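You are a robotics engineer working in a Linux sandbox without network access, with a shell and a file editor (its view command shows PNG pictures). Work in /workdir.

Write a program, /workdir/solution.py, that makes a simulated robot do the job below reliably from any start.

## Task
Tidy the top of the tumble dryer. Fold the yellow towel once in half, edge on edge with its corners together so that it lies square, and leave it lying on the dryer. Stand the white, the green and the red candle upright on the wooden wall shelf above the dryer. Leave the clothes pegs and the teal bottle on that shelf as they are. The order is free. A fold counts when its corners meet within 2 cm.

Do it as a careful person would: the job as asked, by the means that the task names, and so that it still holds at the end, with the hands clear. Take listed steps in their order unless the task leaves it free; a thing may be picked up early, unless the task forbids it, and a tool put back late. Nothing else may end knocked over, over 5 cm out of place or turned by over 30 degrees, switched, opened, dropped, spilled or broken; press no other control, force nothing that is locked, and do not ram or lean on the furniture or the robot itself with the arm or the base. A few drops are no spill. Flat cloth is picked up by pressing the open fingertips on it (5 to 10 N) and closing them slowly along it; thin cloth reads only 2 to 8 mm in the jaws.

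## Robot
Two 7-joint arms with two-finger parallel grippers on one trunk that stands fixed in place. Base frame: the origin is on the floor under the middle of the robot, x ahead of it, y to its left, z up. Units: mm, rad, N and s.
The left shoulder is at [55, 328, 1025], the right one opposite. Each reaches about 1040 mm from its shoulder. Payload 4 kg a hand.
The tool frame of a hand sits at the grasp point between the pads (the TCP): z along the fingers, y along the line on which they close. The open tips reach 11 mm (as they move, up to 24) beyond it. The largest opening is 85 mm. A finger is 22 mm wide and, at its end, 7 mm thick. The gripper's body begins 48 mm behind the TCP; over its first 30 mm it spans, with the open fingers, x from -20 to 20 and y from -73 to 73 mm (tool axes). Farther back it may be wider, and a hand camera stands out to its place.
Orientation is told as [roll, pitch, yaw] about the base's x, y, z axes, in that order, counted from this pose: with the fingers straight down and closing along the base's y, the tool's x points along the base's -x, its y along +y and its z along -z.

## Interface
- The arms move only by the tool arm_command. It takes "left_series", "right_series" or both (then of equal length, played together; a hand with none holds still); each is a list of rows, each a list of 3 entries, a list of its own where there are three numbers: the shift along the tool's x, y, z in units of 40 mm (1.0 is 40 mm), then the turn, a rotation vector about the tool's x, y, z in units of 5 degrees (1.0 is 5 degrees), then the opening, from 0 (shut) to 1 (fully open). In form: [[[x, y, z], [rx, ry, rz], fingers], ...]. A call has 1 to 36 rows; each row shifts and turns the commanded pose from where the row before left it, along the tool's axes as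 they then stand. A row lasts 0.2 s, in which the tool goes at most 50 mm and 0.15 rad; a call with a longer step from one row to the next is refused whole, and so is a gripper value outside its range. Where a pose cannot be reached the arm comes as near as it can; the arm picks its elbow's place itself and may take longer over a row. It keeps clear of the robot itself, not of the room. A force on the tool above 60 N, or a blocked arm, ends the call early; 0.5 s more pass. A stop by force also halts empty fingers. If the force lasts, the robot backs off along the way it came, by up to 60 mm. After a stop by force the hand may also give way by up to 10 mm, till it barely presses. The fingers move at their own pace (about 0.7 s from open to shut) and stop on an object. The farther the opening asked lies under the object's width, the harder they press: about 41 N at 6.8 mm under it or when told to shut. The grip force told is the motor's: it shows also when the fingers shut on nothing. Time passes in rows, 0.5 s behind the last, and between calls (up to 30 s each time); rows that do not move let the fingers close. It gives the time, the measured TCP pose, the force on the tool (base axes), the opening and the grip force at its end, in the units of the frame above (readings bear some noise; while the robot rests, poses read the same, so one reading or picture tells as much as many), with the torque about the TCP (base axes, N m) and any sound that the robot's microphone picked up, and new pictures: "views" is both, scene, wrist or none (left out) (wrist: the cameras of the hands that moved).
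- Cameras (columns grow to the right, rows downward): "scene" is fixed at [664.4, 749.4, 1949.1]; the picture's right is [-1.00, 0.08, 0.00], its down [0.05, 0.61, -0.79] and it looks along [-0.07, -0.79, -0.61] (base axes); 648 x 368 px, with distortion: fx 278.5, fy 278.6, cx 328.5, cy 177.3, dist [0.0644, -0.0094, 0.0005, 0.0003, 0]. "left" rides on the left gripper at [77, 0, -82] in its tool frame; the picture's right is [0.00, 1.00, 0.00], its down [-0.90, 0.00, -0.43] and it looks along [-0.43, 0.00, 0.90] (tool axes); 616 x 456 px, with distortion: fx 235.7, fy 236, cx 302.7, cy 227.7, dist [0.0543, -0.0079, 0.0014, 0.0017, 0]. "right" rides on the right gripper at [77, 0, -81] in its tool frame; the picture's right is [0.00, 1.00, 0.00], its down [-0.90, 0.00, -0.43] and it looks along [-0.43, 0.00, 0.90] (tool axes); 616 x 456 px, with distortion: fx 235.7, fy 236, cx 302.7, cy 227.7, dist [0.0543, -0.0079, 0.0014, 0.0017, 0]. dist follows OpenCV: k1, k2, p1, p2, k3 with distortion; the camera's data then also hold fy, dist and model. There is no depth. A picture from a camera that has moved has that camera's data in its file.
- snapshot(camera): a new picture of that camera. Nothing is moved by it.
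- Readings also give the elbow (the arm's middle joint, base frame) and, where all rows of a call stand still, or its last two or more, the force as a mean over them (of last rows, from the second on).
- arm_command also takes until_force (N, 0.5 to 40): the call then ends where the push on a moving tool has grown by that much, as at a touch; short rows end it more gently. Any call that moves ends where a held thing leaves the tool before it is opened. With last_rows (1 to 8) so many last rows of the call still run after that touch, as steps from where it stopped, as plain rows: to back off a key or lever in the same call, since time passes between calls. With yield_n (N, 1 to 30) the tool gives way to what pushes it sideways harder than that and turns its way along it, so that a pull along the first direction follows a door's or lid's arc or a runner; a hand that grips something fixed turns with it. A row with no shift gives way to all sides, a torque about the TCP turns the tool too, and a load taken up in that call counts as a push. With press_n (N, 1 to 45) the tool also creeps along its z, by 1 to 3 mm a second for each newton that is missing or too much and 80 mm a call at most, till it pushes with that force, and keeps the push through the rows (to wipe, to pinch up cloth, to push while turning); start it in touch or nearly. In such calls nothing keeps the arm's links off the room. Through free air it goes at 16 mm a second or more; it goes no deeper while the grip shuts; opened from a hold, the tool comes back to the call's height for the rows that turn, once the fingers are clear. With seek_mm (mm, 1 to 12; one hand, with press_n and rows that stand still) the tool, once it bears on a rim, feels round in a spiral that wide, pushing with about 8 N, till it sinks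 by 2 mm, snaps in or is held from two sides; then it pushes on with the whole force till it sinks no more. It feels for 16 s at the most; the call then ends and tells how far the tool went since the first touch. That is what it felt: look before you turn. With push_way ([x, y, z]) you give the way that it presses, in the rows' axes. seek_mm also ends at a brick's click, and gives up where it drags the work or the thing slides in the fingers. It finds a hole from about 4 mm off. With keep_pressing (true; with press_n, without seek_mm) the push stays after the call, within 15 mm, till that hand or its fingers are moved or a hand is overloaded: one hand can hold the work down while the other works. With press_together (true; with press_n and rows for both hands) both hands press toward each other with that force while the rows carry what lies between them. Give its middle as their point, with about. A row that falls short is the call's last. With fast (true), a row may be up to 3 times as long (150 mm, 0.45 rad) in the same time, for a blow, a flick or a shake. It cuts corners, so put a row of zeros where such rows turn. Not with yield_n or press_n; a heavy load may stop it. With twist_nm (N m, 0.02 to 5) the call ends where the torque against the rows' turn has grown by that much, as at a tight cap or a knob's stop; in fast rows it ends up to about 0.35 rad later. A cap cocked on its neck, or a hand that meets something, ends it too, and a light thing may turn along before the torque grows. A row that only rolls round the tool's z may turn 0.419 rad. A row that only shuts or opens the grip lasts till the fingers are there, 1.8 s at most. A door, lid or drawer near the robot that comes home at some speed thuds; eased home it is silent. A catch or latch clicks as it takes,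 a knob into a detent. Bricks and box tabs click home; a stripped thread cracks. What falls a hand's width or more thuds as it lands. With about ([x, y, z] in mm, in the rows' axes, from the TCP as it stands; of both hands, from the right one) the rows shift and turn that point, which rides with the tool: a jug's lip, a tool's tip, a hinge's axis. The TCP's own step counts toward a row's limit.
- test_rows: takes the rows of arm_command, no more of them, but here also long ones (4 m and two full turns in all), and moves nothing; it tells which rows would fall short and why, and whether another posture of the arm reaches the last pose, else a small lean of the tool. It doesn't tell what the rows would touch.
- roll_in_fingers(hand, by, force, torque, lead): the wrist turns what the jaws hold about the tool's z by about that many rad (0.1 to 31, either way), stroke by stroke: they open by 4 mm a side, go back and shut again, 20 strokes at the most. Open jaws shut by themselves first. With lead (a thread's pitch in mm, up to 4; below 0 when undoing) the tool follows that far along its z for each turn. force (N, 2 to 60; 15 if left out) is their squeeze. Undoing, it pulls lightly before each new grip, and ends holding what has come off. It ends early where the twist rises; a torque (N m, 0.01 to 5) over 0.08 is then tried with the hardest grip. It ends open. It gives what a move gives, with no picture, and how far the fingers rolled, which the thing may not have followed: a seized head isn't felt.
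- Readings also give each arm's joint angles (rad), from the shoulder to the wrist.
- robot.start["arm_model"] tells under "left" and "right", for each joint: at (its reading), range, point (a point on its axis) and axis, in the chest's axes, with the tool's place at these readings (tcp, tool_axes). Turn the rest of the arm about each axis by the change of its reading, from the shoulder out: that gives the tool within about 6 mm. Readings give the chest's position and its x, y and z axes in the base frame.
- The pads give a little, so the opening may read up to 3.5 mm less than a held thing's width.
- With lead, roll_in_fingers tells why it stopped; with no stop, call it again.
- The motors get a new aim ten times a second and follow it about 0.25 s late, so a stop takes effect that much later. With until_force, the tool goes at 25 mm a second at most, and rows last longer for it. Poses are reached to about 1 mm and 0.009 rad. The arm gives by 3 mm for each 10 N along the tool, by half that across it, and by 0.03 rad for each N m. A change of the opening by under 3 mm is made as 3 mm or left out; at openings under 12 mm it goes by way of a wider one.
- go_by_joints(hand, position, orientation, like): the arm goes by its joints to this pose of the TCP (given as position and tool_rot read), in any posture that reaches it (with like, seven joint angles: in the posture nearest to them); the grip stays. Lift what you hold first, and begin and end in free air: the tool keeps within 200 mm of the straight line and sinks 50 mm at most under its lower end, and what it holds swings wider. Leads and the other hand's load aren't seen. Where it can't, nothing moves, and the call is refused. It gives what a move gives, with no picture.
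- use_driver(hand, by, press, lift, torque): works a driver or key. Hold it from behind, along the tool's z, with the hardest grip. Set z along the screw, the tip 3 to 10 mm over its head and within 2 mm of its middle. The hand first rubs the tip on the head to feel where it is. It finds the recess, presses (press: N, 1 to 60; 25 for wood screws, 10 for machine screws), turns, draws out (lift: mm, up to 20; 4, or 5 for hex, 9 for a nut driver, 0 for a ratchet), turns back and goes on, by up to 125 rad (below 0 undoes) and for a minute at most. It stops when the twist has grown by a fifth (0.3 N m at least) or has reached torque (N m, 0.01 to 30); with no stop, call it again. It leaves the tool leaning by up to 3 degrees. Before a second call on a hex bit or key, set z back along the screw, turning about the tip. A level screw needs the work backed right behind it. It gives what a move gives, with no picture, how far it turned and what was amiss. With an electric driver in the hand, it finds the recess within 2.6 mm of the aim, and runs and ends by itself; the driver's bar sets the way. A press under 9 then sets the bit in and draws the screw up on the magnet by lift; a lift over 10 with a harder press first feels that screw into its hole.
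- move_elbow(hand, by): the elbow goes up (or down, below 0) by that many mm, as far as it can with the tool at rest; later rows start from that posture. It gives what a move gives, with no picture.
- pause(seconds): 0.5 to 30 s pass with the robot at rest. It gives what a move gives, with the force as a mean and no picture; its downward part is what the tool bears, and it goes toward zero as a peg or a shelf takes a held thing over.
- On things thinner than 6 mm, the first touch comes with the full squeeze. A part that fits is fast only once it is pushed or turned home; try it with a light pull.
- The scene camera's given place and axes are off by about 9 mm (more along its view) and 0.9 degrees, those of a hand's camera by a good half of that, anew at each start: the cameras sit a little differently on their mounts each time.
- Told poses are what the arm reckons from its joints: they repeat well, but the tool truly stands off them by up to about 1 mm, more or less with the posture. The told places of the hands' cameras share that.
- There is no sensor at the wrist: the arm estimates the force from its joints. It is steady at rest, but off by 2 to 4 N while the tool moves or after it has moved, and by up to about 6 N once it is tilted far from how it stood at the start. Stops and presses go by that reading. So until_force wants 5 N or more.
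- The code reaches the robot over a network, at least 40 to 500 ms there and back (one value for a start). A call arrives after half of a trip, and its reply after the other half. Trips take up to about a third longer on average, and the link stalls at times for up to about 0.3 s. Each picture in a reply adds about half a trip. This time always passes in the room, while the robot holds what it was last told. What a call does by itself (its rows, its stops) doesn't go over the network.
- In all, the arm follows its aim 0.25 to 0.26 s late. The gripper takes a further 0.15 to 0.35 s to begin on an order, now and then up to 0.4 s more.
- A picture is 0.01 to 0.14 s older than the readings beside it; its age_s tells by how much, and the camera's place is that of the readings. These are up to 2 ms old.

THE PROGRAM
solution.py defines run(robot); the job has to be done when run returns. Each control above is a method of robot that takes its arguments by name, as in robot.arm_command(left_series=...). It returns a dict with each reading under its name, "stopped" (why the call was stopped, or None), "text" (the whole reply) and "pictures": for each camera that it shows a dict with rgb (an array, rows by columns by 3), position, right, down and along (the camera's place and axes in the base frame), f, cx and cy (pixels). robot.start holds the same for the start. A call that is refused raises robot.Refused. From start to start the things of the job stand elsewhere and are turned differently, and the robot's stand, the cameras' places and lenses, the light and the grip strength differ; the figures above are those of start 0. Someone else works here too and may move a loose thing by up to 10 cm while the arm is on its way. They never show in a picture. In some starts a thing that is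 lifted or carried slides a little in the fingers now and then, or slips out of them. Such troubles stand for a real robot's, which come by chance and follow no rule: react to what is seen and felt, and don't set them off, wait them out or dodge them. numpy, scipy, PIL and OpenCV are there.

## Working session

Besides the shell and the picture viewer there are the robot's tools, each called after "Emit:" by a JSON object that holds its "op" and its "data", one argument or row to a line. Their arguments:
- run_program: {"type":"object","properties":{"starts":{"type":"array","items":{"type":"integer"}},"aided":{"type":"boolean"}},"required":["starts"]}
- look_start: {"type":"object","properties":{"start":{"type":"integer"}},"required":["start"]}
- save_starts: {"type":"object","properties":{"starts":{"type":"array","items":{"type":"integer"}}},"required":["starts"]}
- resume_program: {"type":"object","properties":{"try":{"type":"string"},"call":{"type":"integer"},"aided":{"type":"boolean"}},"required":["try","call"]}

Start 0 reads:
time_s: 0.0
left_position: [373.6, 335.5, 1129.4]
left_tool_rot: [0.0, 0.0, 0.0]
left_contact_force: [0.0, 0.0, 0.0]
left_ft_torque: [0.0, 0.0, 0.0]
left_gripper_width: 85.1
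left_grip_force: 0.0
left_joint angles: [-1.861, -0.255, -1.456, 1.567, -0.255, 1.604, -2.742]
left_elbow: [82.0, 219.1, 1430.0]
right_position: [374.1, -335.9, 1129.0]
right_tool_rot: [0.004, -0.003, -0.004]
right_contact_force: [0.0, 0.0, 0.0]
right_ft_torque: [0.0, 0.0, 0.0]
right_gripper_width: 85.1
right_grip_force: 0.0
right_joint angles: [-1.92, -0.384, -1.332, 1.569, -0.379, 1.66, -2.574]
right_elbow: [106.0, -173.1, 1413.1]
chest position: [0.1, -0.1, 1024.6]
chest axes: [[1.0, 0.0, 0.0], [0.0, 1.0, 0.0], [0.0, 0.0, 1.0]]
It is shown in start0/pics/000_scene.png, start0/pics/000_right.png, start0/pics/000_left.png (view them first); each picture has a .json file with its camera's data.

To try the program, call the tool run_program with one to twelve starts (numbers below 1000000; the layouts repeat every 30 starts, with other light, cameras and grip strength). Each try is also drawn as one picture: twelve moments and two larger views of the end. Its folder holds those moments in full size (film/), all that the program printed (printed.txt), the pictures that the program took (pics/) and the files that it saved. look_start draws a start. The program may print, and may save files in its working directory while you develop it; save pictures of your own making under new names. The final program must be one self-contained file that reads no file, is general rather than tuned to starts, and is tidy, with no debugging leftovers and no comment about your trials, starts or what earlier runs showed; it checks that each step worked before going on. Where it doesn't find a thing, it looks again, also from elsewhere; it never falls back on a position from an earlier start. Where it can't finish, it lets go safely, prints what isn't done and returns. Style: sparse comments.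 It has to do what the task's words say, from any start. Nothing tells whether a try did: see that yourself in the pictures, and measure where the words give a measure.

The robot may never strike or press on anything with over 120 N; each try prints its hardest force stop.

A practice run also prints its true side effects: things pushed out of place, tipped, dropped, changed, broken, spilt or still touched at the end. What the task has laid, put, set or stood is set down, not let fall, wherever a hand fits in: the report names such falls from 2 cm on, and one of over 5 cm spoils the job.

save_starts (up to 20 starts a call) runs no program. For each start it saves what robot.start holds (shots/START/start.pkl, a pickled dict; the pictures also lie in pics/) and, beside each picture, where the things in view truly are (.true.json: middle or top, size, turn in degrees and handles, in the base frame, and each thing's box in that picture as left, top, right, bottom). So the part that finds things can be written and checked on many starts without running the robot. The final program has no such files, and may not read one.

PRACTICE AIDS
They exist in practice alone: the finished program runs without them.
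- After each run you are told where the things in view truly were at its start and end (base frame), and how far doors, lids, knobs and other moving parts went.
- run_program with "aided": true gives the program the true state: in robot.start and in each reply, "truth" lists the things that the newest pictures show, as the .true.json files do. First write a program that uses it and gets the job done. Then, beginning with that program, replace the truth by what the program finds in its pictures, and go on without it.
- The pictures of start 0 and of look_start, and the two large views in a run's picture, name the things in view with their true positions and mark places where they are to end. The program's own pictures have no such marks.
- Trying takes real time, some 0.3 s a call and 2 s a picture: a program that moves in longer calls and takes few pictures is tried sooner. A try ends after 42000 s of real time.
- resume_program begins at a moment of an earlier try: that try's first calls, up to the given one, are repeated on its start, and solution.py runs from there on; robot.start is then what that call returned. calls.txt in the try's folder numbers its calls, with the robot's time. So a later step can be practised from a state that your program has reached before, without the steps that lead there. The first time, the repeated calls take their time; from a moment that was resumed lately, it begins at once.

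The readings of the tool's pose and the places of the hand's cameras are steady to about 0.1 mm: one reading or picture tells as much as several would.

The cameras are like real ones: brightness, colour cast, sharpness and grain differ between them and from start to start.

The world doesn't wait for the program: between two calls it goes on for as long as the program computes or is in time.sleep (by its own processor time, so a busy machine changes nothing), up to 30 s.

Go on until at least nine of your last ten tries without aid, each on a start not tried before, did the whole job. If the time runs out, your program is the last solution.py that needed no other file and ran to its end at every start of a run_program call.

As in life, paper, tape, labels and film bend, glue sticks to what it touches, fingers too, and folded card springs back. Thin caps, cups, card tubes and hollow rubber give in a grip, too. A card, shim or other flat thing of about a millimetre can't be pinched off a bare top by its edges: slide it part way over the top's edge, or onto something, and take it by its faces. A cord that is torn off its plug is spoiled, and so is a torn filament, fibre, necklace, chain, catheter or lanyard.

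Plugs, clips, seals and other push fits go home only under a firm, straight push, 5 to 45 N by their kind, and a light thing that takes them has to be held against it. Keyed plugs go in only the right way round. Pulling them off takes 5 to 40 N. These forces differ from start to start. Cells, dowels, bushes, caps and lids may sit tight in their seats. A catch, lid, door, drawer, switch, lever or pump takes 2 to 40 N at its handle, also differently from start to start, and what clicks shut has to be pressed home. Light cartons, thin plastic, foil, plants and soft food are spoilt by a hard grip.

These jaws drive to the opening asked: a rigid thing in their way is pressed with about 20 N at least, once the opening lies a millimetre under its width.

```bash
cd /workdir; ls -laR . | head -50; cat start0/pics/*.json; nproc; free -g; python3 -c "import cv2, scipy, numpy; print(cv2.__version__, scipy.__version__, numpy.__version__)"
```

```text
.:
total 16
drwxr-xr-x  4 agent agent 4096 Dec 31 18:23 .
drwxr-xr-x 22 root  root  4096 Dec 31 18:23 ..
drwxr-xr-x  2 agent agent 4096 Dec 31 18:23 pics
drwxr-xr-x  3 agent agent 4096 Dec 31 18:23 start0

./pics:
total 8
drwxr-xr-x 2 agent agent 4096 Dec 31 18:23 .
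drwxr-xr-x 4 agent agent 4096 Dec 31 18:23 ..

./start0:
total 12
drwxr-xr-x 3 agent agent 4096 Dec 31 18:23 .
drwxr-xr-x 4 agent agent 4096 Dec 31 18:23 ..
drwxr-xr-x 2 agent agent 4096 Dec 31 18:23 pics

./start0/pics:
total 1028
drwxr-xr-x 2 agent agent   4096 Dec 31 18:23 .
drwxr-xr-x 3 agent agent   4096 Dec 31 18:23 ..
-rw-r--r-- 1 agent agent    268 Jan  1  1970 000_left.json
-rw-r--r-- 1 agent agent 340025 Jan  1  1970 000_left.png
-rw-r--r-- 1 agent agent    272 Jan  1  1970 000_right.json
-rw-r--r-- 1 agent agent 346185 Jan  1  1970 000_right.png
-rw-r--r-- 1 agent agent    272 Jan  1  1970 000_scene.json
-rw-r--r-- 1 agent agent 336170 Jan  1  1970 000_scene.png
{"position": [296.3, 335.1, 1210.9], "right": [-0.0023, 1.0, -0.0], "down": [0.9021, 0.0021, 0.4315], "along": [0.4315, 0.001, -0.9021], "f": 235.7, "cx": 302.7, "cy": 227.7, "fy": 236.0, "dist": [0.0543, -0.0079, 0.0014, 0.0017, 0], "model": "radial", "age_s": 0.033}{"position": [296.6, -335.9, 1210.6], "right": [0.0015, 1.0, 0.0031], "down": [0.9007, -0.0027, 0.4346], "along": [0.4346, 0.0022, -0.9006], "f": 235.7, "cx": 302.7, "cy": 227.7, "fy": 236.0, "dist": [0.0543, -0.0079, 0.0014, 0.0017, 0], "model": "radial", "age_s": 0.051}{"position": [664.4, 749.4, 1949.1], "right": [-0.9964, 0.0843, 0.0], "down": [0.0517, 0.6109, -0.79], "along": [-0.0666, -0.7872, -0.6131], "f": 278.5, "cx": 328.5, "cy": 177.3, "fy": 278.6, "dist": [0.0644, -0.0094, 0.0005, 0.0003, 0], "model": "radial", "age_s": 0.042}2
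               total        used        free      shared  buff/cache   available
Mem:               3           0           3           0           0           3
Swap:              0           0           0
4.12.0 1.16.1 2.3.5
```

View /workdir/start0/pics/000_scene.png

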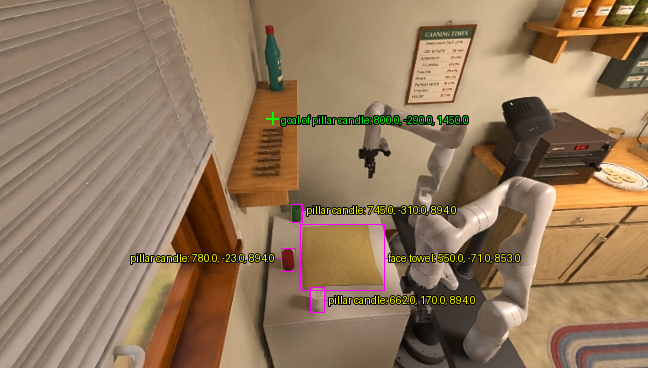

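View /workdir/start0/pics/000_left.png

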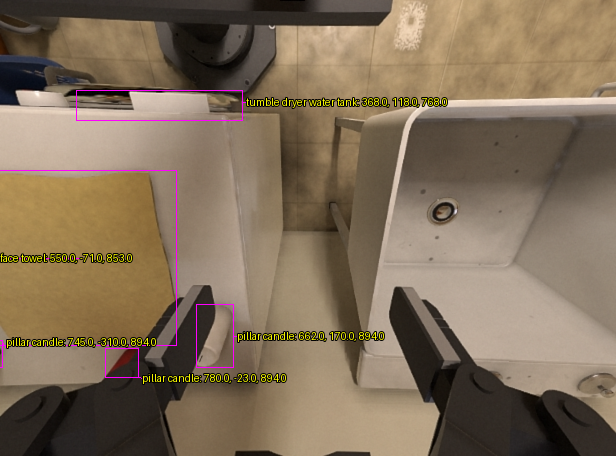

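View /workdir/start0/pics/000_right.png

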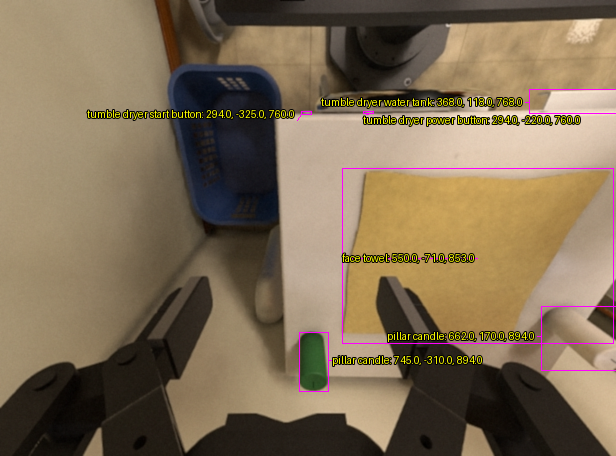

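Emit:
{"op": "save_starts", "data": {
  "starts": [0,1,2,3,4,5,6,7,8,9,10,11,12,13,14,15,16,17,18,19]
}}

```text
shots/0: start.pkl, pics/000_scene.true.json, pics/000_right.true.json, pics/000_left.true.json
shots/1: start.pkl, pics/000_scene.true.json, pics/000_right.true.json, pics/000_left.true.json
shots/2: start.pkl, pics/000_scene.true.json, pics/000_right.true.json, pics/000_left.true.json
shots/3: start.pkl, pics/000_scene.true.json, pics/000_right.true.json, pics/000_left.true.json
shots/4: start.pkl, pics/000_scene.true.json, pics/000_right.true.json, pics/000_left.true.json
shots/5: start.pkl, pics/000_scene.true.json, pics/000_right.true.json, pics/000_left.true.json
shots/6: start.pkl, pics/000_scene.true.json, pics/000_right.true.json, pics/000_left.true.json
shots/7: start.pkl, pics/000_scene.true.json, pics/000_right.true.json, pics/000_left.true.json
shots/8: start.pkl, pics/000_scene.true.json, pics/000_right.true.json, pics/000_left.true.json
shots/9: start.pkl, pics/000_scene.true.json, pics/000_right.true.json, pics/000_left.true.json
shots/10: start.pkl, pics/000_scene.true.json, pics/000_right.true.json, pics/000_left.true.json
shots/11: start.pkl, pics/000_scene.true.json, pics/000_right.true.json, pics/000_left.true.json
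shots/12: start.pkl, pics/000_scene.true.json, pics/000_right.true.json, pics/000_left.true.json
shots/13: start.pkl, pics/000_scene.true.json, pics/000_right.true.json, pics/000_left.true.json
shots/14: start.pkl, pics/000_scene.true.json, pics/000_right.true.json, pics/000_left.true.json
shots/15: start.pkl, pics/000_scene.true.json, pics/000_right.true.json, pics/000_left.true.json
shots/16: start.pkl, pics/000_scene.true.json, pics/000_right.true.json, pics/000_left.true.json
shots/17: start.pkl, pics/000_scene.true.json, pics/000_right.true.json, pics/000_left.true.json
shots/18: start.pkl, pics/000_scene.true.json, pics/000_right.true.json, pics/000_left.true.json
shots/19: start.pkl, pics/000_scene.true.json, pics/000_right.true.json, pics/000_left.true.json
```

```bash
cd /workdir; ls -R shots | head -30; cat shots/0/pics/*scene*.true.json
```

```text
shots:
0
1
10
11
12
13
14
15
16
17
18
19
2
3
4
5
6
7
8
9

shots/0:
pics
start.pkl

shots/0/pics:
000_left.json
000_left.png
000_left.true.json
{"time_s": 0.0, "things": [{"name": "face towel", "centre": [550.0, -71.0, 853.0], "corners": [[717.0, 100.0, 853.0], [376.0, 109.0, 853.0], [374.0, -235.0, 853.0], [715.0, -243.0, 853.0]], "top_z": 854.0, "own_corners": [[376.0, 109.0, 853.0], [374.0, -235.0, 853.0], [715.0, -243.0, 853.0], [717.0, 100.0, 853.0]], "lies_open": 1.0, "box": [300, 224, 384, 290]}, {"name": "tumble dryer top", "top": [585.0, -70.0, 850.0], "size": [580.0, 550.0], "yaw": -90.0}, {"name": "pillar candle", "centre": [662.0, 170.0, 894.0], "size": [54.0, 54.0, 89.0], "yaw": 3.0, "tilt": 0, "foot_top_z": [850.0, 939.0], "box": [310, 287, 324, 312]}, {"name": "laundry shelf", "top": [800.0, -290.0, 1450.0], "size": [800.0, 180.0], "yaw": -90.0}, {"name": "pillar candle", "centre": [745.0, -310.0, 894.0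], "size": [54.0, 54.0, 89.0], "yaw": 77.0, "tilt": 0, "foot_top_z": [850.0, 939.0], "box": [291, 204, 302, 222]}, {"name": "pillar candle", "centre": [780.0, -23.0, 894.0], "size": [54.0, 54.0, 89.0], "yaw": -134.0, "tilt": 0, "foot_top_z": [850.0, 939.0], "box": [281, 248, 295, 271]}, {"name": "tumble dryer start button", "centre": [294.0, -325.0, 760.0], "handles": [[292.0, -325.0, 760.0]], "moves": "slides", "axis": [1.0, 0.0, 0.0], "now": -0.0, "shut_open": [0.0, 2.0]}, {"name": "tumble dryer power button", "centre": [294.0, -220.0, 760.0], "handles": [[292.0, -220.0, 760.0]], "moves": "slides", "axis": [1.0, 0.0, 0.0], "now": -0.0, "shut_open": [0.0, 2.0]}, {"name": "tumble dryer water tank", "centre": [368.0, 118.0, 768.0], "handles": [[272.0, 120.0, 751.0]], "moves": "slides", "axis": [-1.0, 0.0, 0.0], "now": 0.0, "shut_open": [0.0, 200.0]}]}
```

Emit:
{"op": "save_starts", "data": {
  "starts": [20,21,22,23,24,25,26,27,28,29,30,31,32,33,34,35,36,37,38,39]
}}

```text
shots/20: start.pkl, pics/000_scene.true.json, pics/000_right.true.json, pics/000_left.true.json
shots/21: start.pkl, pics/000_scene.true.json, pics/000_right.true.json, pics/000_left.true.json
shots/22: start.pkl, pics/000_scene.true.json, pics/000_right.true.json, pics/000_left.true.json
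shots/23: start.pkl, pics/000_scene.true.json, pics/000_right.true.json, pics/000_left.true.json
shots/24: start.pkl, pics/000_scene.true.json, pics/000_right.true.json, pics/000_left.true.json
shots/25: start.pkl, pics/000_scene.true.json, pics/000_right.true.json, pics/000_left.true.json
shots/26: start.pkl, pics/000_scene.true.json, pics/000_right.true.json, pics/000_left.true.json
shots/27: start.pkl, pics/000_scene.true.json, pics/000_right.true.json, pics/000_left.true.json
shots/28: start.pkl, pics/000_scene.true.json, pics/000_right.true.json, pics/000_left.true.json
shots/29: start.pkl, pics/000_scene.true.json, pics/000_right.true.json, pics/000_left.true.json
shots/30: start.pkl, pics/000_scene.true.json, pics/000_right.true.json, pics/000_left.true.json
shots/31: start.pkl, pics/000_scene.true.json, pics/000_right.true.json, pics/000_left.true.json
shots/32: start.pkl, pics/000_scene.true.json, pics/000_right.true.json, pics/000_left.true.json
shots/33: start.pkl, pics/000_scene.true.json, pics/000_right.true.json, pics/000_left.true.json
shots/34: start.pkl, pics/000_scene.true.json, pics/000_right.true.json, pics/000_left.true.json
shots/35: start.pkl, pics/000_scene.true.json, pics/000_right.true.json, pics/000_left.true.json
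shots/36: start.pkl, pics/000_scene.true.json, pics/000_right.true.json, pics/000_left.true.json
shots/37: start.pkl, pics/000_scene.true.json, pics/000_right.true.json, pics/000_left.true.json
shots/38: start.pkl, pics/000_scene.true.json, pics/000_right.true.json, pics/000_left.true.json
shots/39: start.pkl, pics/000_scene.true.json, pics/000_right.true.json, pics/000_left.true.json
```

```bash
cd /workdir; cat > summ.py <<'E'
import json,pickle,numpy as np,sys
for s in range(int(sys.argv[1]),int(sys.argv[2])):
    th={}
    out=[]
    for c in ['scene','left','right']:
        for t in json.load(open(f'shots/{s}/pics/000_{c}.true.json'))['things']:
            k=(t['name'],tuple(t.get('centre',t.get('top'))))
            th[k]=t
    print('==',s, json.load(open(f'shots/{s}/pics/000_scene.json'))['position'])
    for k,t in th.items():
        if 'button' in k[0] or 'tank' in k[0]: continue
        if 'towel' in k[0]:
            c=np.array(t['own_corners']); print('  towel',t['centre'],c[:,:2].tolist(),np.round([np.linalg.norm(c[i]-c[i-1]) for i in range(4)]))
        else: print('  ',k[0],k[1],t.get('size'),t.get('yaw'),t.get('tilt'))
E
python3 summ.py 0 20; python3 -c "
import pickle
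d=pickle.load(open('shots/0/start.pkl','rb'))
for k,v in d.items():
    if k=='pictures': print({c:list(p) for c,p in v.items()})
    else: print(k,v)
"
```

```text
== 0 [664.4, 749.4, 1949.1]
  towel [550.0, -71.0, 853.0] [[376.0, 109.0], [374.0, -235.0], [715.0, -243.0], [717.0, 100.0]] [341. 344. 341. 343.]
   tumble dryer top (585.0, -70.0, 850.0) [580.0, 550.0] -90.0 None
   pillar candle (662.0, 170.0, 894.0) [54.0, 54.0, 89.0] 3.0 0
   laundry shelf (800.0, -290.0, 1450.0) [800.0, 180.0] -90.0 None
   pillar candle (745.0, -310.0, 894.0) [54.0, 54.0, 89.0] 77.0 0
   pillar candle (780.0, -23.0, 894.0) [54.0, 54.0, 89.0] -134.0 0
== 1 [429.3, 921.0, 2117.6]
  towel [600.0, -271.0, 853.0] [[426.0, -91.0], [424.0, -435.0], [765.0, -443.0], [767.0, -100.0]] [341. 344. 341. 343.]
   tumble dryer top (635.0, -270.0, 850.0) [580.0, 550.0] -90.0 None
   pillar candle (849.0, -69.0, 894.0) [54.0, 54.0, 89.0] 167.0 0
   laundry shelf (850.0, -490.0, 1450.0) [800.0, 180.0] -90.0 None
   pillar candle (809.0, -507.0, 894.0) [54.0, 54.0, 89.0] -167.0 0
   pillar candle (816.0, -261.0, 894.0) [54.0, 54.0, 89.0] 154.0 0
   tumble dryer program dial (336.0, -265.0, 776.0) None None None
== 2 [428.5, 924.4, 2304.7]
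  towel [550.0, -71.0, 853.0] [[376.0, 109.0], [374.0, -235.0], [715.0, -243.0], [717.0, 100.0]] [341. 344. 341. 343.]
   tumble dryer top (585.0, -70.0, 850.0) [580.0, 550.0] -90.0 None
   pillar candle (810.0, 165.0, 894.0) [54.0, 54.0, 89.0] -126.0 0
   laundry shelf (800.0, -290.0, 1450.0) [800.0, 180.0] -90.0 None
   pillar candle (819.0, -275.0, 894.0) [54.0, 54.0, 89.0] 24.0 0
   pillar candle (769.0, -59.0, 894.0) [54.0, 54.0, 89.0] 117.0 0
== 3 [238.7, -817.2, 2188.2]
  towel [600.0, -171.0, 853.0] [[426.0, 9.0], [424.0, -335.0], [765.0, -343.0], [767.0, 0.0]] [341. 344. 341. 343.]
   tumble dryer top (635.0, -170.0, 850.0) [580.0, 550.0] -90.0 None
   pillar candle (851.0, -99.0, 894.0) [54.0, 54.0, 89.0] -142.0 0
   laundry shelf (850.0, -390.0, 1450.0) [800.0, 180.0] -90.0 None
   pillar candle (814.0, -429.0, 894.0) [54.0, 54.0, 89.0] 88.0 0
   pillar candle (841.0, -293.0, 894.0) [54.0, 54.0, 89.0] 110.0 0
   tumble dryer program dial (336.0, -165.0, 776.0) None None None
== 4 [422.7, 543.9, 2183.7]
  towel [550.0, -71.0, 853.0] [[376.0, 109.0], [374.0, -235.0], [715.0, -243.0], [717.0, 100.0]] [341. 344. 341. 343.]
   tumble dryer top (585.0, -70.0, 850.0) [580.0, 550.0] -90.0 None
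   pillar candle (799.0, 194.0, 894.0) [54.0, 54.0, 89.0] -104.0 0
   laundry shelf (800.0, -290.0, 1450.0) [800.0, 180.0] -90.0 None
   pillar candle (768.0, -297.0, 894.0) [54.0, 54.0, 89.0] 139.0 0
   pillar candle (774.0, -70.0, 894.0) [54.0, 54.0, 89.0] -43.0 0
== 5 [453.1, 478.5, 2235.8]
  towel [550.0, -71.0, 853.0] [[376.0, 109.0], [374.0, -235.0], [715.0, -243.0], [717.0, 100.0]] [341. 344. 341. 343.]
   tumble dryer top (585.0, -70.0, 850.0) [580.0, 550.0] -90.0 None
   pillar candle (773.0, 200.0, 894.0) [54.0, 54.0, 89.0] -4.0 0
   laundry shelf (800.0, -290.0, 1450.0) [800.0, 180.0] -90.0 None
   pillar candle (774.0, -287.0, 894.0) [54.0, 54.0, 89.0] 76.0 0
   pillar candle (787.0, -119.0, 894.0) [54.0, 54.0, 89.0] 64.0 0
== 6 [-31.2, -660.6, 2180.7]
  towel [550.0, -121.0, 853.0] [[376.0, 59.0], [374.0, -285.0], [715.0, -293.0], [717.0, 50.0]] [341. 344. 341. 343.]
   tumble dryer top (585.0, -120.0, 850.0) [580.0, 550.0] -90.0 None
   pillar candle (821.0, 130.0, 894.0) [54.0, 54.0, 89.0] -163.0 0
   laundry shelf (800.0, -340.0, 1450.0) [800.0, 180.0] -90.0 None
   pillar candle (827.0, -284.0, 894.0) [54.0, 54.0, 89.0] -46.0 0
   pillar candle (815.0, -69.0, 894.0) [54.0, 54.0, 89.0] -146.0 0
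   tumble dryer program dial (286.0, -115.0, 776.0) None None None
== 7 [692.1, 658.8, 1949.5]
  towel [550.0, -171.0, 853.0] [[376.0, 9.0], [374.0, -335.0], [715.0, -343.0], [717.0, 0.0]] [341. 344. 341. 343.]
   tumble dryer top (585.0, -170.0, 850.0) [580.0, 550.0] -90.0 None
   pillar candle (708.0, 77.0, 894.0) [54.0, 54.0, 89.0] -2.0 0
   laundry shelf (800.0, -390.0, 1450.0) [800.0, 180.0] -90.0 None
   pillar candle (831.0, -419.0, 894.0) [54.0, 54.0, 89.0] -17.0 0
   pillar candle (767.0, -81.0, 894.0) [54.0, 54.0, 89.0] -78.0 0
   tumble dryer program dial (286.0, -165.0, 776.0) None None None
== 8 [179.6, -760.4, 2224.8]
  towel [550.0, -121.0, 853.0] [[376.0, 59.0], [374.0, -285.0], [715.0, -293.0], [717.0, 50.0]] [341. 344. 341. 343.]
   tumble dryer top (585.0, -120.0, 850.0) [580.0, 550.0] -90.0 None
   pillar candle (786.0, 66.0, 894.0) [54.0, 54.0, 89.0] -157.0 0
   laundry shelf (800.0, -340.0, 1450.0) [800.0, 180.0] -90.0 None
   pillar candle (786.0, -382.0, 894.0) [54.0, 54.0, 89.0] 98.0 0
   pillar candle (834.0, -159.0, 894.0) [54.0, 54.0, 89.0] 63.0 0
   tumble dryer program dial (286.0, -115.0, 776.0) None None None
== 9 [705.7, 751.7, 1866.2]
  towel [550.0, -121.0, 853.0] [[376.0, 59.0], [374.0, -285.0], [715.0, -293.0], [717.0, 50.0]] [341. 344. 341. 343.]
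   tumble dryer top (585.0, -120.0, 850.0) [580.0, 550.0] -90.0 None
   pillar candle (729.0, 121.0, 894.0) [54.0, 54.0, 89.0] -173.0 0
   laundry shelf (800.0, -340.0, 1450.0) [800.0, 180.0] -90.0 None
   pillar candle (772.0, -392.0, 894.0) [54.0, 54.0, 89.0] -178.0 0
   pillar candle (772.0, -215.0, 894.0) [54.0, 54.0, 89.0] -72.0 0
   tumble dryer program dial (286.0, -115.0, 776.0) None None None
== 10 [304.1, 470.3, 2221.2]
  towel [550.0, -71.0, 853.0] [[376.0, 109.0], [374.0, -235.0], [715.0, -243.0], [717.0, 100.0]] [341. 344. 341. 343.]
   tumble dryer top (585.0, -70.0, 850.0) [580.0, 550.0] -90.0 None
   pillar candle (601.0, 179.0, 894.0) [54.0, 54.0, 89.0] 176.0 0
   laundry shelf (800.0, -290.0, 1450.0) [800.0, 180.0] -90.0 None
   pillar candle (837.0, -47.0, 894.0) [54.0, 54.0, 89.0] -88.0 0
   pillar candle (787.0, -239.0, 894.0) [54.0, 54.0, 89.0] -123.0 0
== 11 [715.5, 661.7, 1994.8]
  towel [550.0, -121.0, 853.0] [[376.0, 59.0], [374.0, -285.0], [715.0, -293.0], [717.0, 50.0]] [341. 344. 341. 343.]
   tumble dryer top (585.0, -120.0, 850.0) [580.0, 550.0] -90.0 None
   pillar candle (752.0, 131.0, 894.0) [54.0, 54.0, 89.0] 66.0 0
   laundry shelf (800.0, -340.0, 1450.0) [800.0, 180.0] -90.0 None
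   pillar candle (630.0, -380.0, 894.0) [54.0, 54.0, 89.0] 24.0 0
   pillar candle (783.0, -82.0, 894.0) [54.0, 54.0, 89.0] -138.0 0
   tumble dryer program dial (286.0, -115.0, 776.0) None None None
== 12 [475.0, 770.6, 1866.7]
  towel [550.0, -121.0, 853.0] [[376.0, 59.0], [374.0, -285.0], [715.0, -293.0], [717.0, 50.0]] [341. 344. 341. 343.]
   tumble dryer top (585.0, -120.0, 850.0) [580.0, 550.0] -90.0 None
   pillar candle (762.0, -145.0, 894.0) [54.0, 54.0, 89.0] 0.0 0
   laundry shelf (800.0, -340.0, 1450.0) [800.0, 180.0] -90.0 None
   pillar candle (840.0, -88.0, 894.0) [54.0, 54.0, 89.0] -52.0 0
   pillar candle (844.0, -374.0, 894.0) [54.0, 54.0, 89.0] 84.0 0
   tumble dryer program dial (286.0, -115.0, 776.0) None None None
== 13 [642.8, 575.2, 2014.1]
  towel [550.0, -221.0, 853.0] [[376.0, -41.0], [374.0, -385.0], [715.0, -393.0], [717.0, -50.0]] [341. 344. 341. 343.]
   tumble dryer top (585.0, -220.0, 850.0) [580.0, 550.0] -90.0 None
   pillar candle (731.0, 47.0, 894.0) [54.0, 54.0, 89.0] 141.0 0
   laundry shelf (800.0, -440.0, 1450.0) [800.0, 180.0] -90.0 None
   pillar candle (821.0, -193.0, 894.0) [54.0, 54.0, 89.0] 134.0 0
   pillar candle (794.0, -292.0, 894.0) [54.0, 54.0, 89.0] -63.0 0
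   tumble dryer program dial (286.0, -215.0, 776.0) None None None
== 14 [598.8, 1007.6, 2085.7]
  towel [600.0, -171.0, 853.0] [[426.0, 9.0], [424.0, -335.0], [765.0, -343.0], [767.0, 0.0]] [341. 344. 341. 343.]
   tumble dryer top (635.0, -170.0, 850.0) [580.0, 550.0] -90.0 None
   pillar candle (872.0, 60.0, 894.0) [54.0, 54.0, 89.0] 9.0 0
   laundry shelf (850.0, -390.0, 1450.0) [800.0, 180.0] -90.0 None
   pillar candle (863.0, -219.0, 894.0) [54.0, 54.0, 89.0] -35.0 0
   pillar candle (888.0, -111.0, 894.0) [54.0, 54.0, 89.0] 129.0 0
   tumble dryer program dial (336.0, -165.0, 776.0) None None None
== 15 [-61.4, -623.5, 2175.9]
  towel [550.0, -121.0, 853.0] [[376.0, 59.0], [374.0, -285.0], [715.0, -293.0], [717.0, 50.0]] [341. 344. 341. 343.]
   tumble dryer top (585.0, -120.0, 850.0) [580.0, 550.0] -90.0 None
   pillar candle (795.0, -96.0, 894.0) [54.0, 54.0, 89.0] 95.0 0
   laundry shelf (800.0, -340.0, 1450.0) [800.0, 180.0] -90.0 None
   pillar candle (809.0, -368.0, 894.0) [54.0, 54.0, 89.0] -169.0 0
   pillar candle (767.0, -258.0, 894.0) [54.0, 54.0, 89.0] 86.0 0
   tumble dryer program dial (286.0, -115.0, 776.0) None None None
== 16 [712.6, 666.3, 1989.1]
  towel [550.0, -121.0, 853.0] [[376.0, 59.0], [374.0, -285.0], [715.0, -293.0], [717.0, 50.0]] [341. 344. 341. 343.]
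   tumble dryer top (585.0, -120.0, 850.0) [580.0, 550.0] -90.0 None
   pillar candle (790.0, -12.0, 894.0) [54.0, 54.0, 89.0] -131.0 0
   laundry shelf (800.0, -340.0, 1450.0) [800.0, 180.0] -90.0 None
   pillar candle (687.0, -367.0, 894.0) [54.0, 54.0, 89.0] 126.0 0
   pillar candle (822.0, -164.0, 894.0) [54.0, 54.0, 89.0] -75.0 0
   tumble dryer program dial (286.0, -115.0, 776.0) None None None
== 17 [577.2, 546.4, 2101.8]
  towel [600.0, -171.0, 853.0] [[426.0, 9.0], [424.0, -335.0], [765.0, -343.0], [767.0, 0.0]] [341. 344. 341. 343.]
   tumble dryer top (635.0, -170.0, 850.0) [580.0, 550.0] -90.0 None
   pillar candle (741.0, 49.0, 894.0) [54.0, 54.0, 89.0] 79.0 0
   laundry shelf (850.0, -390.0, 1450.0) [800.0, 180.0] -90.0 None
   pillar candle (762.0, -440.0, 894.0) [54.0, 54.0, 89.0] -99.0 0
   pillar candle (842.0, -172.0, 894.0) [54.0, 54.0, 89.0] 162.0 0
   tumble dryer program dial (336.0, -165.0, 776.0) None None None
== 18 [373.3, 599.4, 2082.6]
  towel [550.0, -121.0, 853.0] [[376.0, 59.0], [374.0, -285.0], [715.0, -293.0], [717.0, 50.0]] [341. 344. 341. 343.]
   tumble dryer top (585.0, -120.0, 850.0) [580.0, 550.0] -90.0 None
   pillar candle (667.0, 146.0, 894.0) [54.0, 54.0, 89.0] 141.0 0
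   laundry shelf (800.0, -340.0, 1450.0) [800.0, 180.0] -90.0 None
   pillar candle (813.0, -109.0, 894.0) [54.0, 54.0, 89.0] 78.0 0
   pillar candle (737.0, -379.0, 894.0) [54.0, 54.0, 89.0] 98.0 0
   tumble dryer program dial (286.0, -115.0, 776.0) None None None
== 19 [298.8, 431.9, 2210.7]
  towel [550.0, -121.0, 853.0] [[376.0, 59.0], [374.0, -285.0], [715.0, -293.0], [717.0, 50.0]] [341. 344. 341. 343.]
   tumble dryer top (585.0, -120.0, 850.0) [580.0, 550.0] -90.0 None
   pillar candle (638.0, 108.0, 894.0) [54.0, 54.0, 89.0] 158.0 0
   laundry shelf (800.0, -340.0, 1450.0) [800.0, 180.0] -90.0 None
   pillar candle (801.0, -79.0, 894.0) [54.0, 54.0, 89.0] -144.0 0
   pillar candle (770.0, -327.0, 894.0) [54.0, 54.0, 89.0] -42.0 0
   tumble dryer program dial (286.0, -115.0, 776.0) None None None
stopped None
text time_s: 0.0
left_position: [373.6, 335.5, 1129.4]
left_tool_rot: [0.0, 0.0, 0.0]
left_contact_force: [0.0, 0.0, 0.0]
left_ft_torque: [0.0, 0.0, 0.0]
left_gripper_width: 85.1
left_grip_force: 0.0
left_joint angles: [-1.861, -0.255, -1.456, 1.567, -0.255, 1.604, -2.742]
left_elbow: [82.0, 219.1, 1430.0]
right_position: [374.1, -335.9, 1129.0]
right_tool_rot: [0.004, -0.003, -0.004]
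right_contact_force: [0.0, 0.0, 0.0]
right_ft_torque: [0.0, 0.0, 0.0]
right_gripper_width: 85.1
right_grip_force: 0.0
right_joint angles: [-1.92, -0.384, -1.332, 1.569, -0.379, 1.66, -2.574]
right_elbow: [106.0, -173.1, 1413.1]
chest position: [0.1, -0.1, 1024.6]
chest axes: [[1.0, 0.0, 0.0], [0.0, 1.0, 0.0], [0.0, 0.0, 1.0]]
time_s 0.0
left_position [373.6, 335.5, 1129.4]
left_tool_rot [0.0, 0.0, 0.0]
left_contact_force [0.0, 0.0, 0.0]
left_ft_torque [0.0, 0.0, 0.0]
left_gripper_width 85.1
left_grip_force 0.0
left_joint angles [-1.861, -0.255, -1.456, 1.567, -0.255, 1.604, -2.742]
left_elbow [82.0, 219.1, 1430.0]
right_position [374.1, -335.9, 1129.0]
right_tool_rot [0.004, -0.003, -0.004]
right_contact_force [0.0, 0.0, 0.0]
right_ft_torque [0.0, 0.0, 0.0]
right_gripper_width 85.1
right_grip_force 0.0
right_joint angles [-1.92, -0.384, -1.332, 1.569, -0.379, 1.66, -2.574]
right_elbow [106.0, -173.1, 1413.1]
chest position [0.1, -0.1, 1024.6]
chest axes [[1.0, 0.0, 0.0], [0.0, 1.0, 0.0], [0.0, 0.0, 1.0]]
{'scene': ['position', 'right', 'down', 'along', 'f', 'cx', 'cy', 'fy', 'dist', 'model', 'age_s', 'rgb'], 'right': ['position', 'right', 'down', 'along', 'f', 'cx', 'cy', 'fy', 'dist', 'model', 'age_s', 'rgb'], 'left': ['position', 'right', 'down', 'along', 'f', 'cx', 'cy', 'fy', 'dist', 'model', 'age_s', 'rgb']}
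arm_model {'left': {'at': [-1.86052, -0.25552, -1.45526, 1.56713, -0.25429, 1.60361, -2.74156], 'range': [[-3.05433, 3.05433], [-2.19911, 2.19911], [-3.05433, 3.05433], [0.03491, 2.53073], [-3.05433, 3.05433], [-2.04204, 2.04204], [-3.05433, 3.05433]], 'point': [[60.0, 330.0, -128.4], [54.9, 328.5, 0.0], [63.9, 275.7, 203.6], [81.6, 219.1, 405.5], [275.8, 294.7, 410.7], [373.4, 335.8, 414.2], [373.5, 335.6, 246.8]], 'axis': [[0.0, 0.0, -1.0], [-0.9583, -0.2857, 0.0], [0.0722, -0.2422, 0.9675], [-0.3851, 0.8881, 0.251], [0.9203, 0.3898, 0.0328], [-0.39, 0.9208, -0.0004], [0.0002, -0.0004, -1.0]], 'slides': [False, False, False, False, False, False, False], 'tcp': [373.5, 335.5, 104.7], 'tool_axes': [[-1.0, -0.0006, -0.0002], [-0.0006, 1.0, -0.0004], [0.0002, -0.0004, -1.0]]}, 'right': {'at': [-1.91916, -0.38345, -1.33151, 1.56957, -0.37804, 1.65963, -2.57488], 'range': [[-3.05433, 3.05433], [-2.19911, 2.19911], [-3.05433, 3.05433], [0.03491, 2.53073], [-3.05433, 3.05433], [-2.04204, 2.04204], [-3.05433, 3.05433]], 'point': [[60.0, -330.0, -128.4], [54.9, -328.2, 0.0], [75.8, -252.0, 195.1], [106.1, -173.1, 387.9], [284.2, -280.3, 404.3], [373.1, -337.1, 413.8], [373.7, -336.5, 246.3]], 'axis': [[0.0, 0.0, 1.0], [0.94, -0.3413, 0.0], [-0.1277, -0.3517, -0.9274], [0.5302, 0.766, -0.3635], [-0.8383, 0.5377, -0.0898], [0.5396, 0.8419, 0.0043], [-0.0032, -0.0031, 1.0]], 'slides': [False, False, False, False, False, False, False], 'tcp': [374.2, -336.0, 104.3], 'tool_axes': [[-1.0, 0.0033, -0.0032], [0.0033, 1.0, 0.0031], [0.0032, 0.0031, -1.0]]}}
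```

```bash
cd /workdir; python3 summ.py 20 32 | grep -v dial | sed 's/\[54.0, 54.0, 89.0\]//' ; cat > mont.py <<'E'
import sys,cv2,numpy as np
def mont(files,out,cols,scale=1.0,labels=None):
    ims=[cv2.imread(f) if isinstance(f,str) else f for f in files]
    ims=[cv2.resize(i,None,fx=scale,fy=scale,interpolation=cv2.INTER_AREA if scale<1 else cv2.INTER_CUBIC) for i in ims]
    h=max(i.shape[0] for i in ims); w=max(i.shape[1] for i in ims)
    rows=(len(ims)+cols-1)//cols
    M=np.zeros((rows*h,cols*w,3),np.uint8)
    for k,i in enumerate(ims):
        r,c=divmod(k,cols); M[r*h:r*h+i.shape[0],c*w:c*w+i.shape[1]]=i
        if labels: cv2.putText(M,str(labels[k]),(c*w+4,r*h+16),0,0.5,(0,255,255),1)
    cv2.imwrite(out,M)
if __name__=='__main__':
    fs=sys.argv[4:]
    mont(fs,sys.argv[1],int(sys.argv[2]),float(sys.argv[3]),[f[-28:] for f in fs])
E
mkdir -p v; python3 mont.py v/a.png 3 1 $(for s in 1 2 3 4 6 8 10 12 14 15 17 19; do echo shots/$s/pics/000_scene.png; done)
```

```text
== 20 [380.1, 602.2, 2080.9]
  towel [550.0, -121.0, 853.0] [[376.0, 59.0], [374.0, -285.0], [715.0, -293.0], [717.0, 50.0]] [341. 344. 341. 343.]
   tumble dryer top (585.0, -120.0, 850.0) [580.0, 550.0] -90.0 None
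   pillar candle (842.0, 46.0, 894.0)  -63.0 0
   laundry shelf (800.0, -340.0, 1450.0) [800.0, 180.0] -90.0 None
   pillar candle (783.0, -331.0, 894.0)  175.0 0
   pillar candle (816.0, -80.0, 894.0)  -10.0 0
== 21 [478.8, 1012.6, 2140.8]
  towel [550.0, -121.0, 853.0] [[376.0, 59.0], [374.0, -285.0], [715.0, -293.0], [717.0, 50.0]] [341. 344. 341. 343.]
   tumble dryer top (585.0, -120.0, 850.0) [580.0, 550.0] -90.0 None
   pillar candle (833.0, 95.0, 894.0)  62.0 0
   laundry shelf (800.0, -340.0, 1450.0) [800.0, 180.0] -90.0 None
   pillar candle (703.0, -346.0, 894.0)  -84.0 0
   pillar candle (835.0, -52.0, 894.0)  118.0 0
== 22 [174.5, 591.0, 1977.4]
  towel [550.0, -171.0, 853.0] [[376.0, 9.0], [374.0, -335.0], [715.0, -343.0], [717.0, 0.0]] [341. 344. 341. 343.]
   tumble dryer top (585.0, -170.0, 850.0) [580.0, 550.0] -90.0 None
   pillar candle (782.0, 27.0, 894.0)  -75.0 0
   laundry shelf (800.0, -390.0, 1450.0) [800.0, 180.0] -90.0 None
   pillar candle (781.0, -170.0, 894.0)  -2.0 0
   pillar candle (825.0, -293.0, 894.0)  -161.0 0
== 23 [300.3, 937.1, 2271.8]
  towel [550.0, -71.0, 853.0] [[376.0, 109.0], [374.0, -235.0], [715.0, -243.0], [717.0, 100.0]] [341. 344. 341. 343.]
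   tumble dryer top (585.0, -70.0, 850.0) [580.0, 550.0] -90.0 None
   pillar candle (712.0, 145.0, 894.0)  95.0 0
   laundry shelf (800.0, -290.0, 1450.0) [800.0, 180.0] -90.0 None
   pillar candle (827.0, -314.0, 894.0)  0.0 0
   pillar candle (794.0, 25.0, 894.0)  -80.0 0
== 24 [202.7, 864.7, 2221.4]
  towel [550.0, -171.0, 853.0] [[376.0, 9.0], [374.0, -335.0], [715.0, -343.0], [717.0, 0.0]] [341. 344. 341. 343.]
   tumble dryer top (585.0, -170.0, 850.0) [580.0, 550.0] -90.0 None
   pillar candle (828.0, -29.0, 894.0)  153.0 0
   laundry shelf (800.0, -390.0, 1450.0) [800.0, 180.0] -90.0 None
   pillar candle (707.0, -402.0, 894.0)  -12.0 0
   pillar candle (800.0, -444.0, 894.0)  21.0 0
== 25 [501.0, 739.0, 1922.0]
  towel [550.0, -121.0, 853.0] [[376.0, 59.0], [374.0, -285.0], [715.0, -293.0], [717.0, 50.0]] [341. 344. 341. 343.]
   tumble dryer top (585.0, -120.0, 850.0) [580.0, 550.0] -90.0 None
   pillar candle (787.0, 58.0, 894.0)  17.0 0
   laundry shelf (800.0, -340.0, 1450.0) [800.0, 180.0] -90.0 None
   pillar candle (838.0, -138.0, 894.0)  12.0 0
   pillar candle (775.0, -34.0, 894.0)  166.0 0
== 26 [529.3, 525.9, 2162.3]
  towel [550.0, -121.0, 853.0] [[376.0, 59.0], [374.0, -285.0], [715.0, -293.0], [717.0, 50.0]] [341. 344. 341. 343.]
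   tumble dryer top (585.0, -120.0, 850.0) [580.0, 550.0] -90.0 None
   pillar candle (772.0, 138.0, 894.0)  175.0 0
   laundry shelf (800.0, -340.0, 1450.0) [800.0, 180.0] -90.0 None
   pillar candle (626.0, -366.0, 894.0)  26.0 0
   pillar candle (798.0, -147.0, 894.0)  2.0 0
== 27 [230.0, 474.3, 2158.3]
  towel [550.0, -121.0, 853.0] [[376.0, 59.0], [374.0, -285.0], [715.0, -293.0], [717.0, 50.0]] [341. 344. 341. 343.]
   tumble dryer top (585.0, -120.0, 850.0) [580.0, 550.0] -90.0 None
   pillar candle (750.0, 125.0, 894.0)  -141.0 0
   laundry shelf (800.0, -340.0, 1450.0) [800.0, 180.0] -90.0 None
   pillar candle (640.0, -344.0, 894.0)  -135.0 0
   pillar candle (829.0, -329.0, 894.0)  -71.0 0
== 28 [577.4, 693.6, 1981.3]
  towel [550.0, -121.0, 853.0] [[376.0, 59.0], [374.0, -285.0], [715.0, -293.0], [717.0, 50.0]] [341. 344. 341. 343.]
   tumble dryer top (585.0, -120.0, 850.0) [580.0, 550.0] -90.0 None
   pillar candle (813.0, -105.0, 894.0)  46.0 0
   laundry shelf (800.0, -340.0, 1450.0) [800.0, 180.0] -90.0 None
   pillar candle (751.0, -339.0, 894.0)  -4.0 0
   pillar candle (821.0, 13.0, 894.0)  113.0 0
== 29 [660.3, 761.2, 1864.8]
  towel [550.0, -121.0, 853.0] [[376.0, 59.0], [374.0, -285.0], [715.0, -293.0], [717.0, 50.0]] [341. 344. 341. 343.]
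   tumble dryer top (585.0, -120.0, 850.0) [580.0, 550.0] -90.0 None
   pillar candle (826.0, 129.0, 894.0)  156.0 0
   laundry shelf (800.0, -340.0, 1450.0) [800.0, 180.0] -90.0 None
   pillar candle (680.0, -344.0, 894.0)  -29.0 0
   pillar candle (778.0, -99.0, 894.0)  -50.0 0
== 30 [515.3, 764.1, 1946.9]
  towel [550.0, -71.0, 853.0] [[376.0, 109.0], [374.0, -235.0], [715.0, -243.0], [717.0, 100.0]] [341. 344. 341. 343.]
   tumble dryer top (585.0, -70.0, 850.0) [580.0, 550.0] -90.0 None
   pillar candle (662.0, 170.0, 894.0)  3.0 0
   laundry shelf (800.0, -290.0, 1450.0) [800.0, 180.0] -90.0 None
   pillar candle (745.0, -310.0, 894.0)  77.0 0
   pillar candle (780.0, -23.0, 894.0)  -134.0 0
== 31 [68.0, -699.8, 2197.2]
  towel [600.0, -271.0, 853.0] [[426.0, -91.0], [424.0, -435.0], [765.0, -443.0], [767.0, -100.0]] [341. 344. 341. 343.]
   tumble dryer top (635.0, -270.0, 850.0) [580.0, 550.0] -90.0 None
   pillar candle (849.0, -69.0, 894.0)  167.0 0
   laundry shelf (850.0, -490.0, 1450.0) [800.0, 180.0] -90.0 None
   pillar candle (809.0, -507.0, 894.0)  -167.0 0
   pillar candle (816.0, -261.0, 894.0)  154.0 0
```

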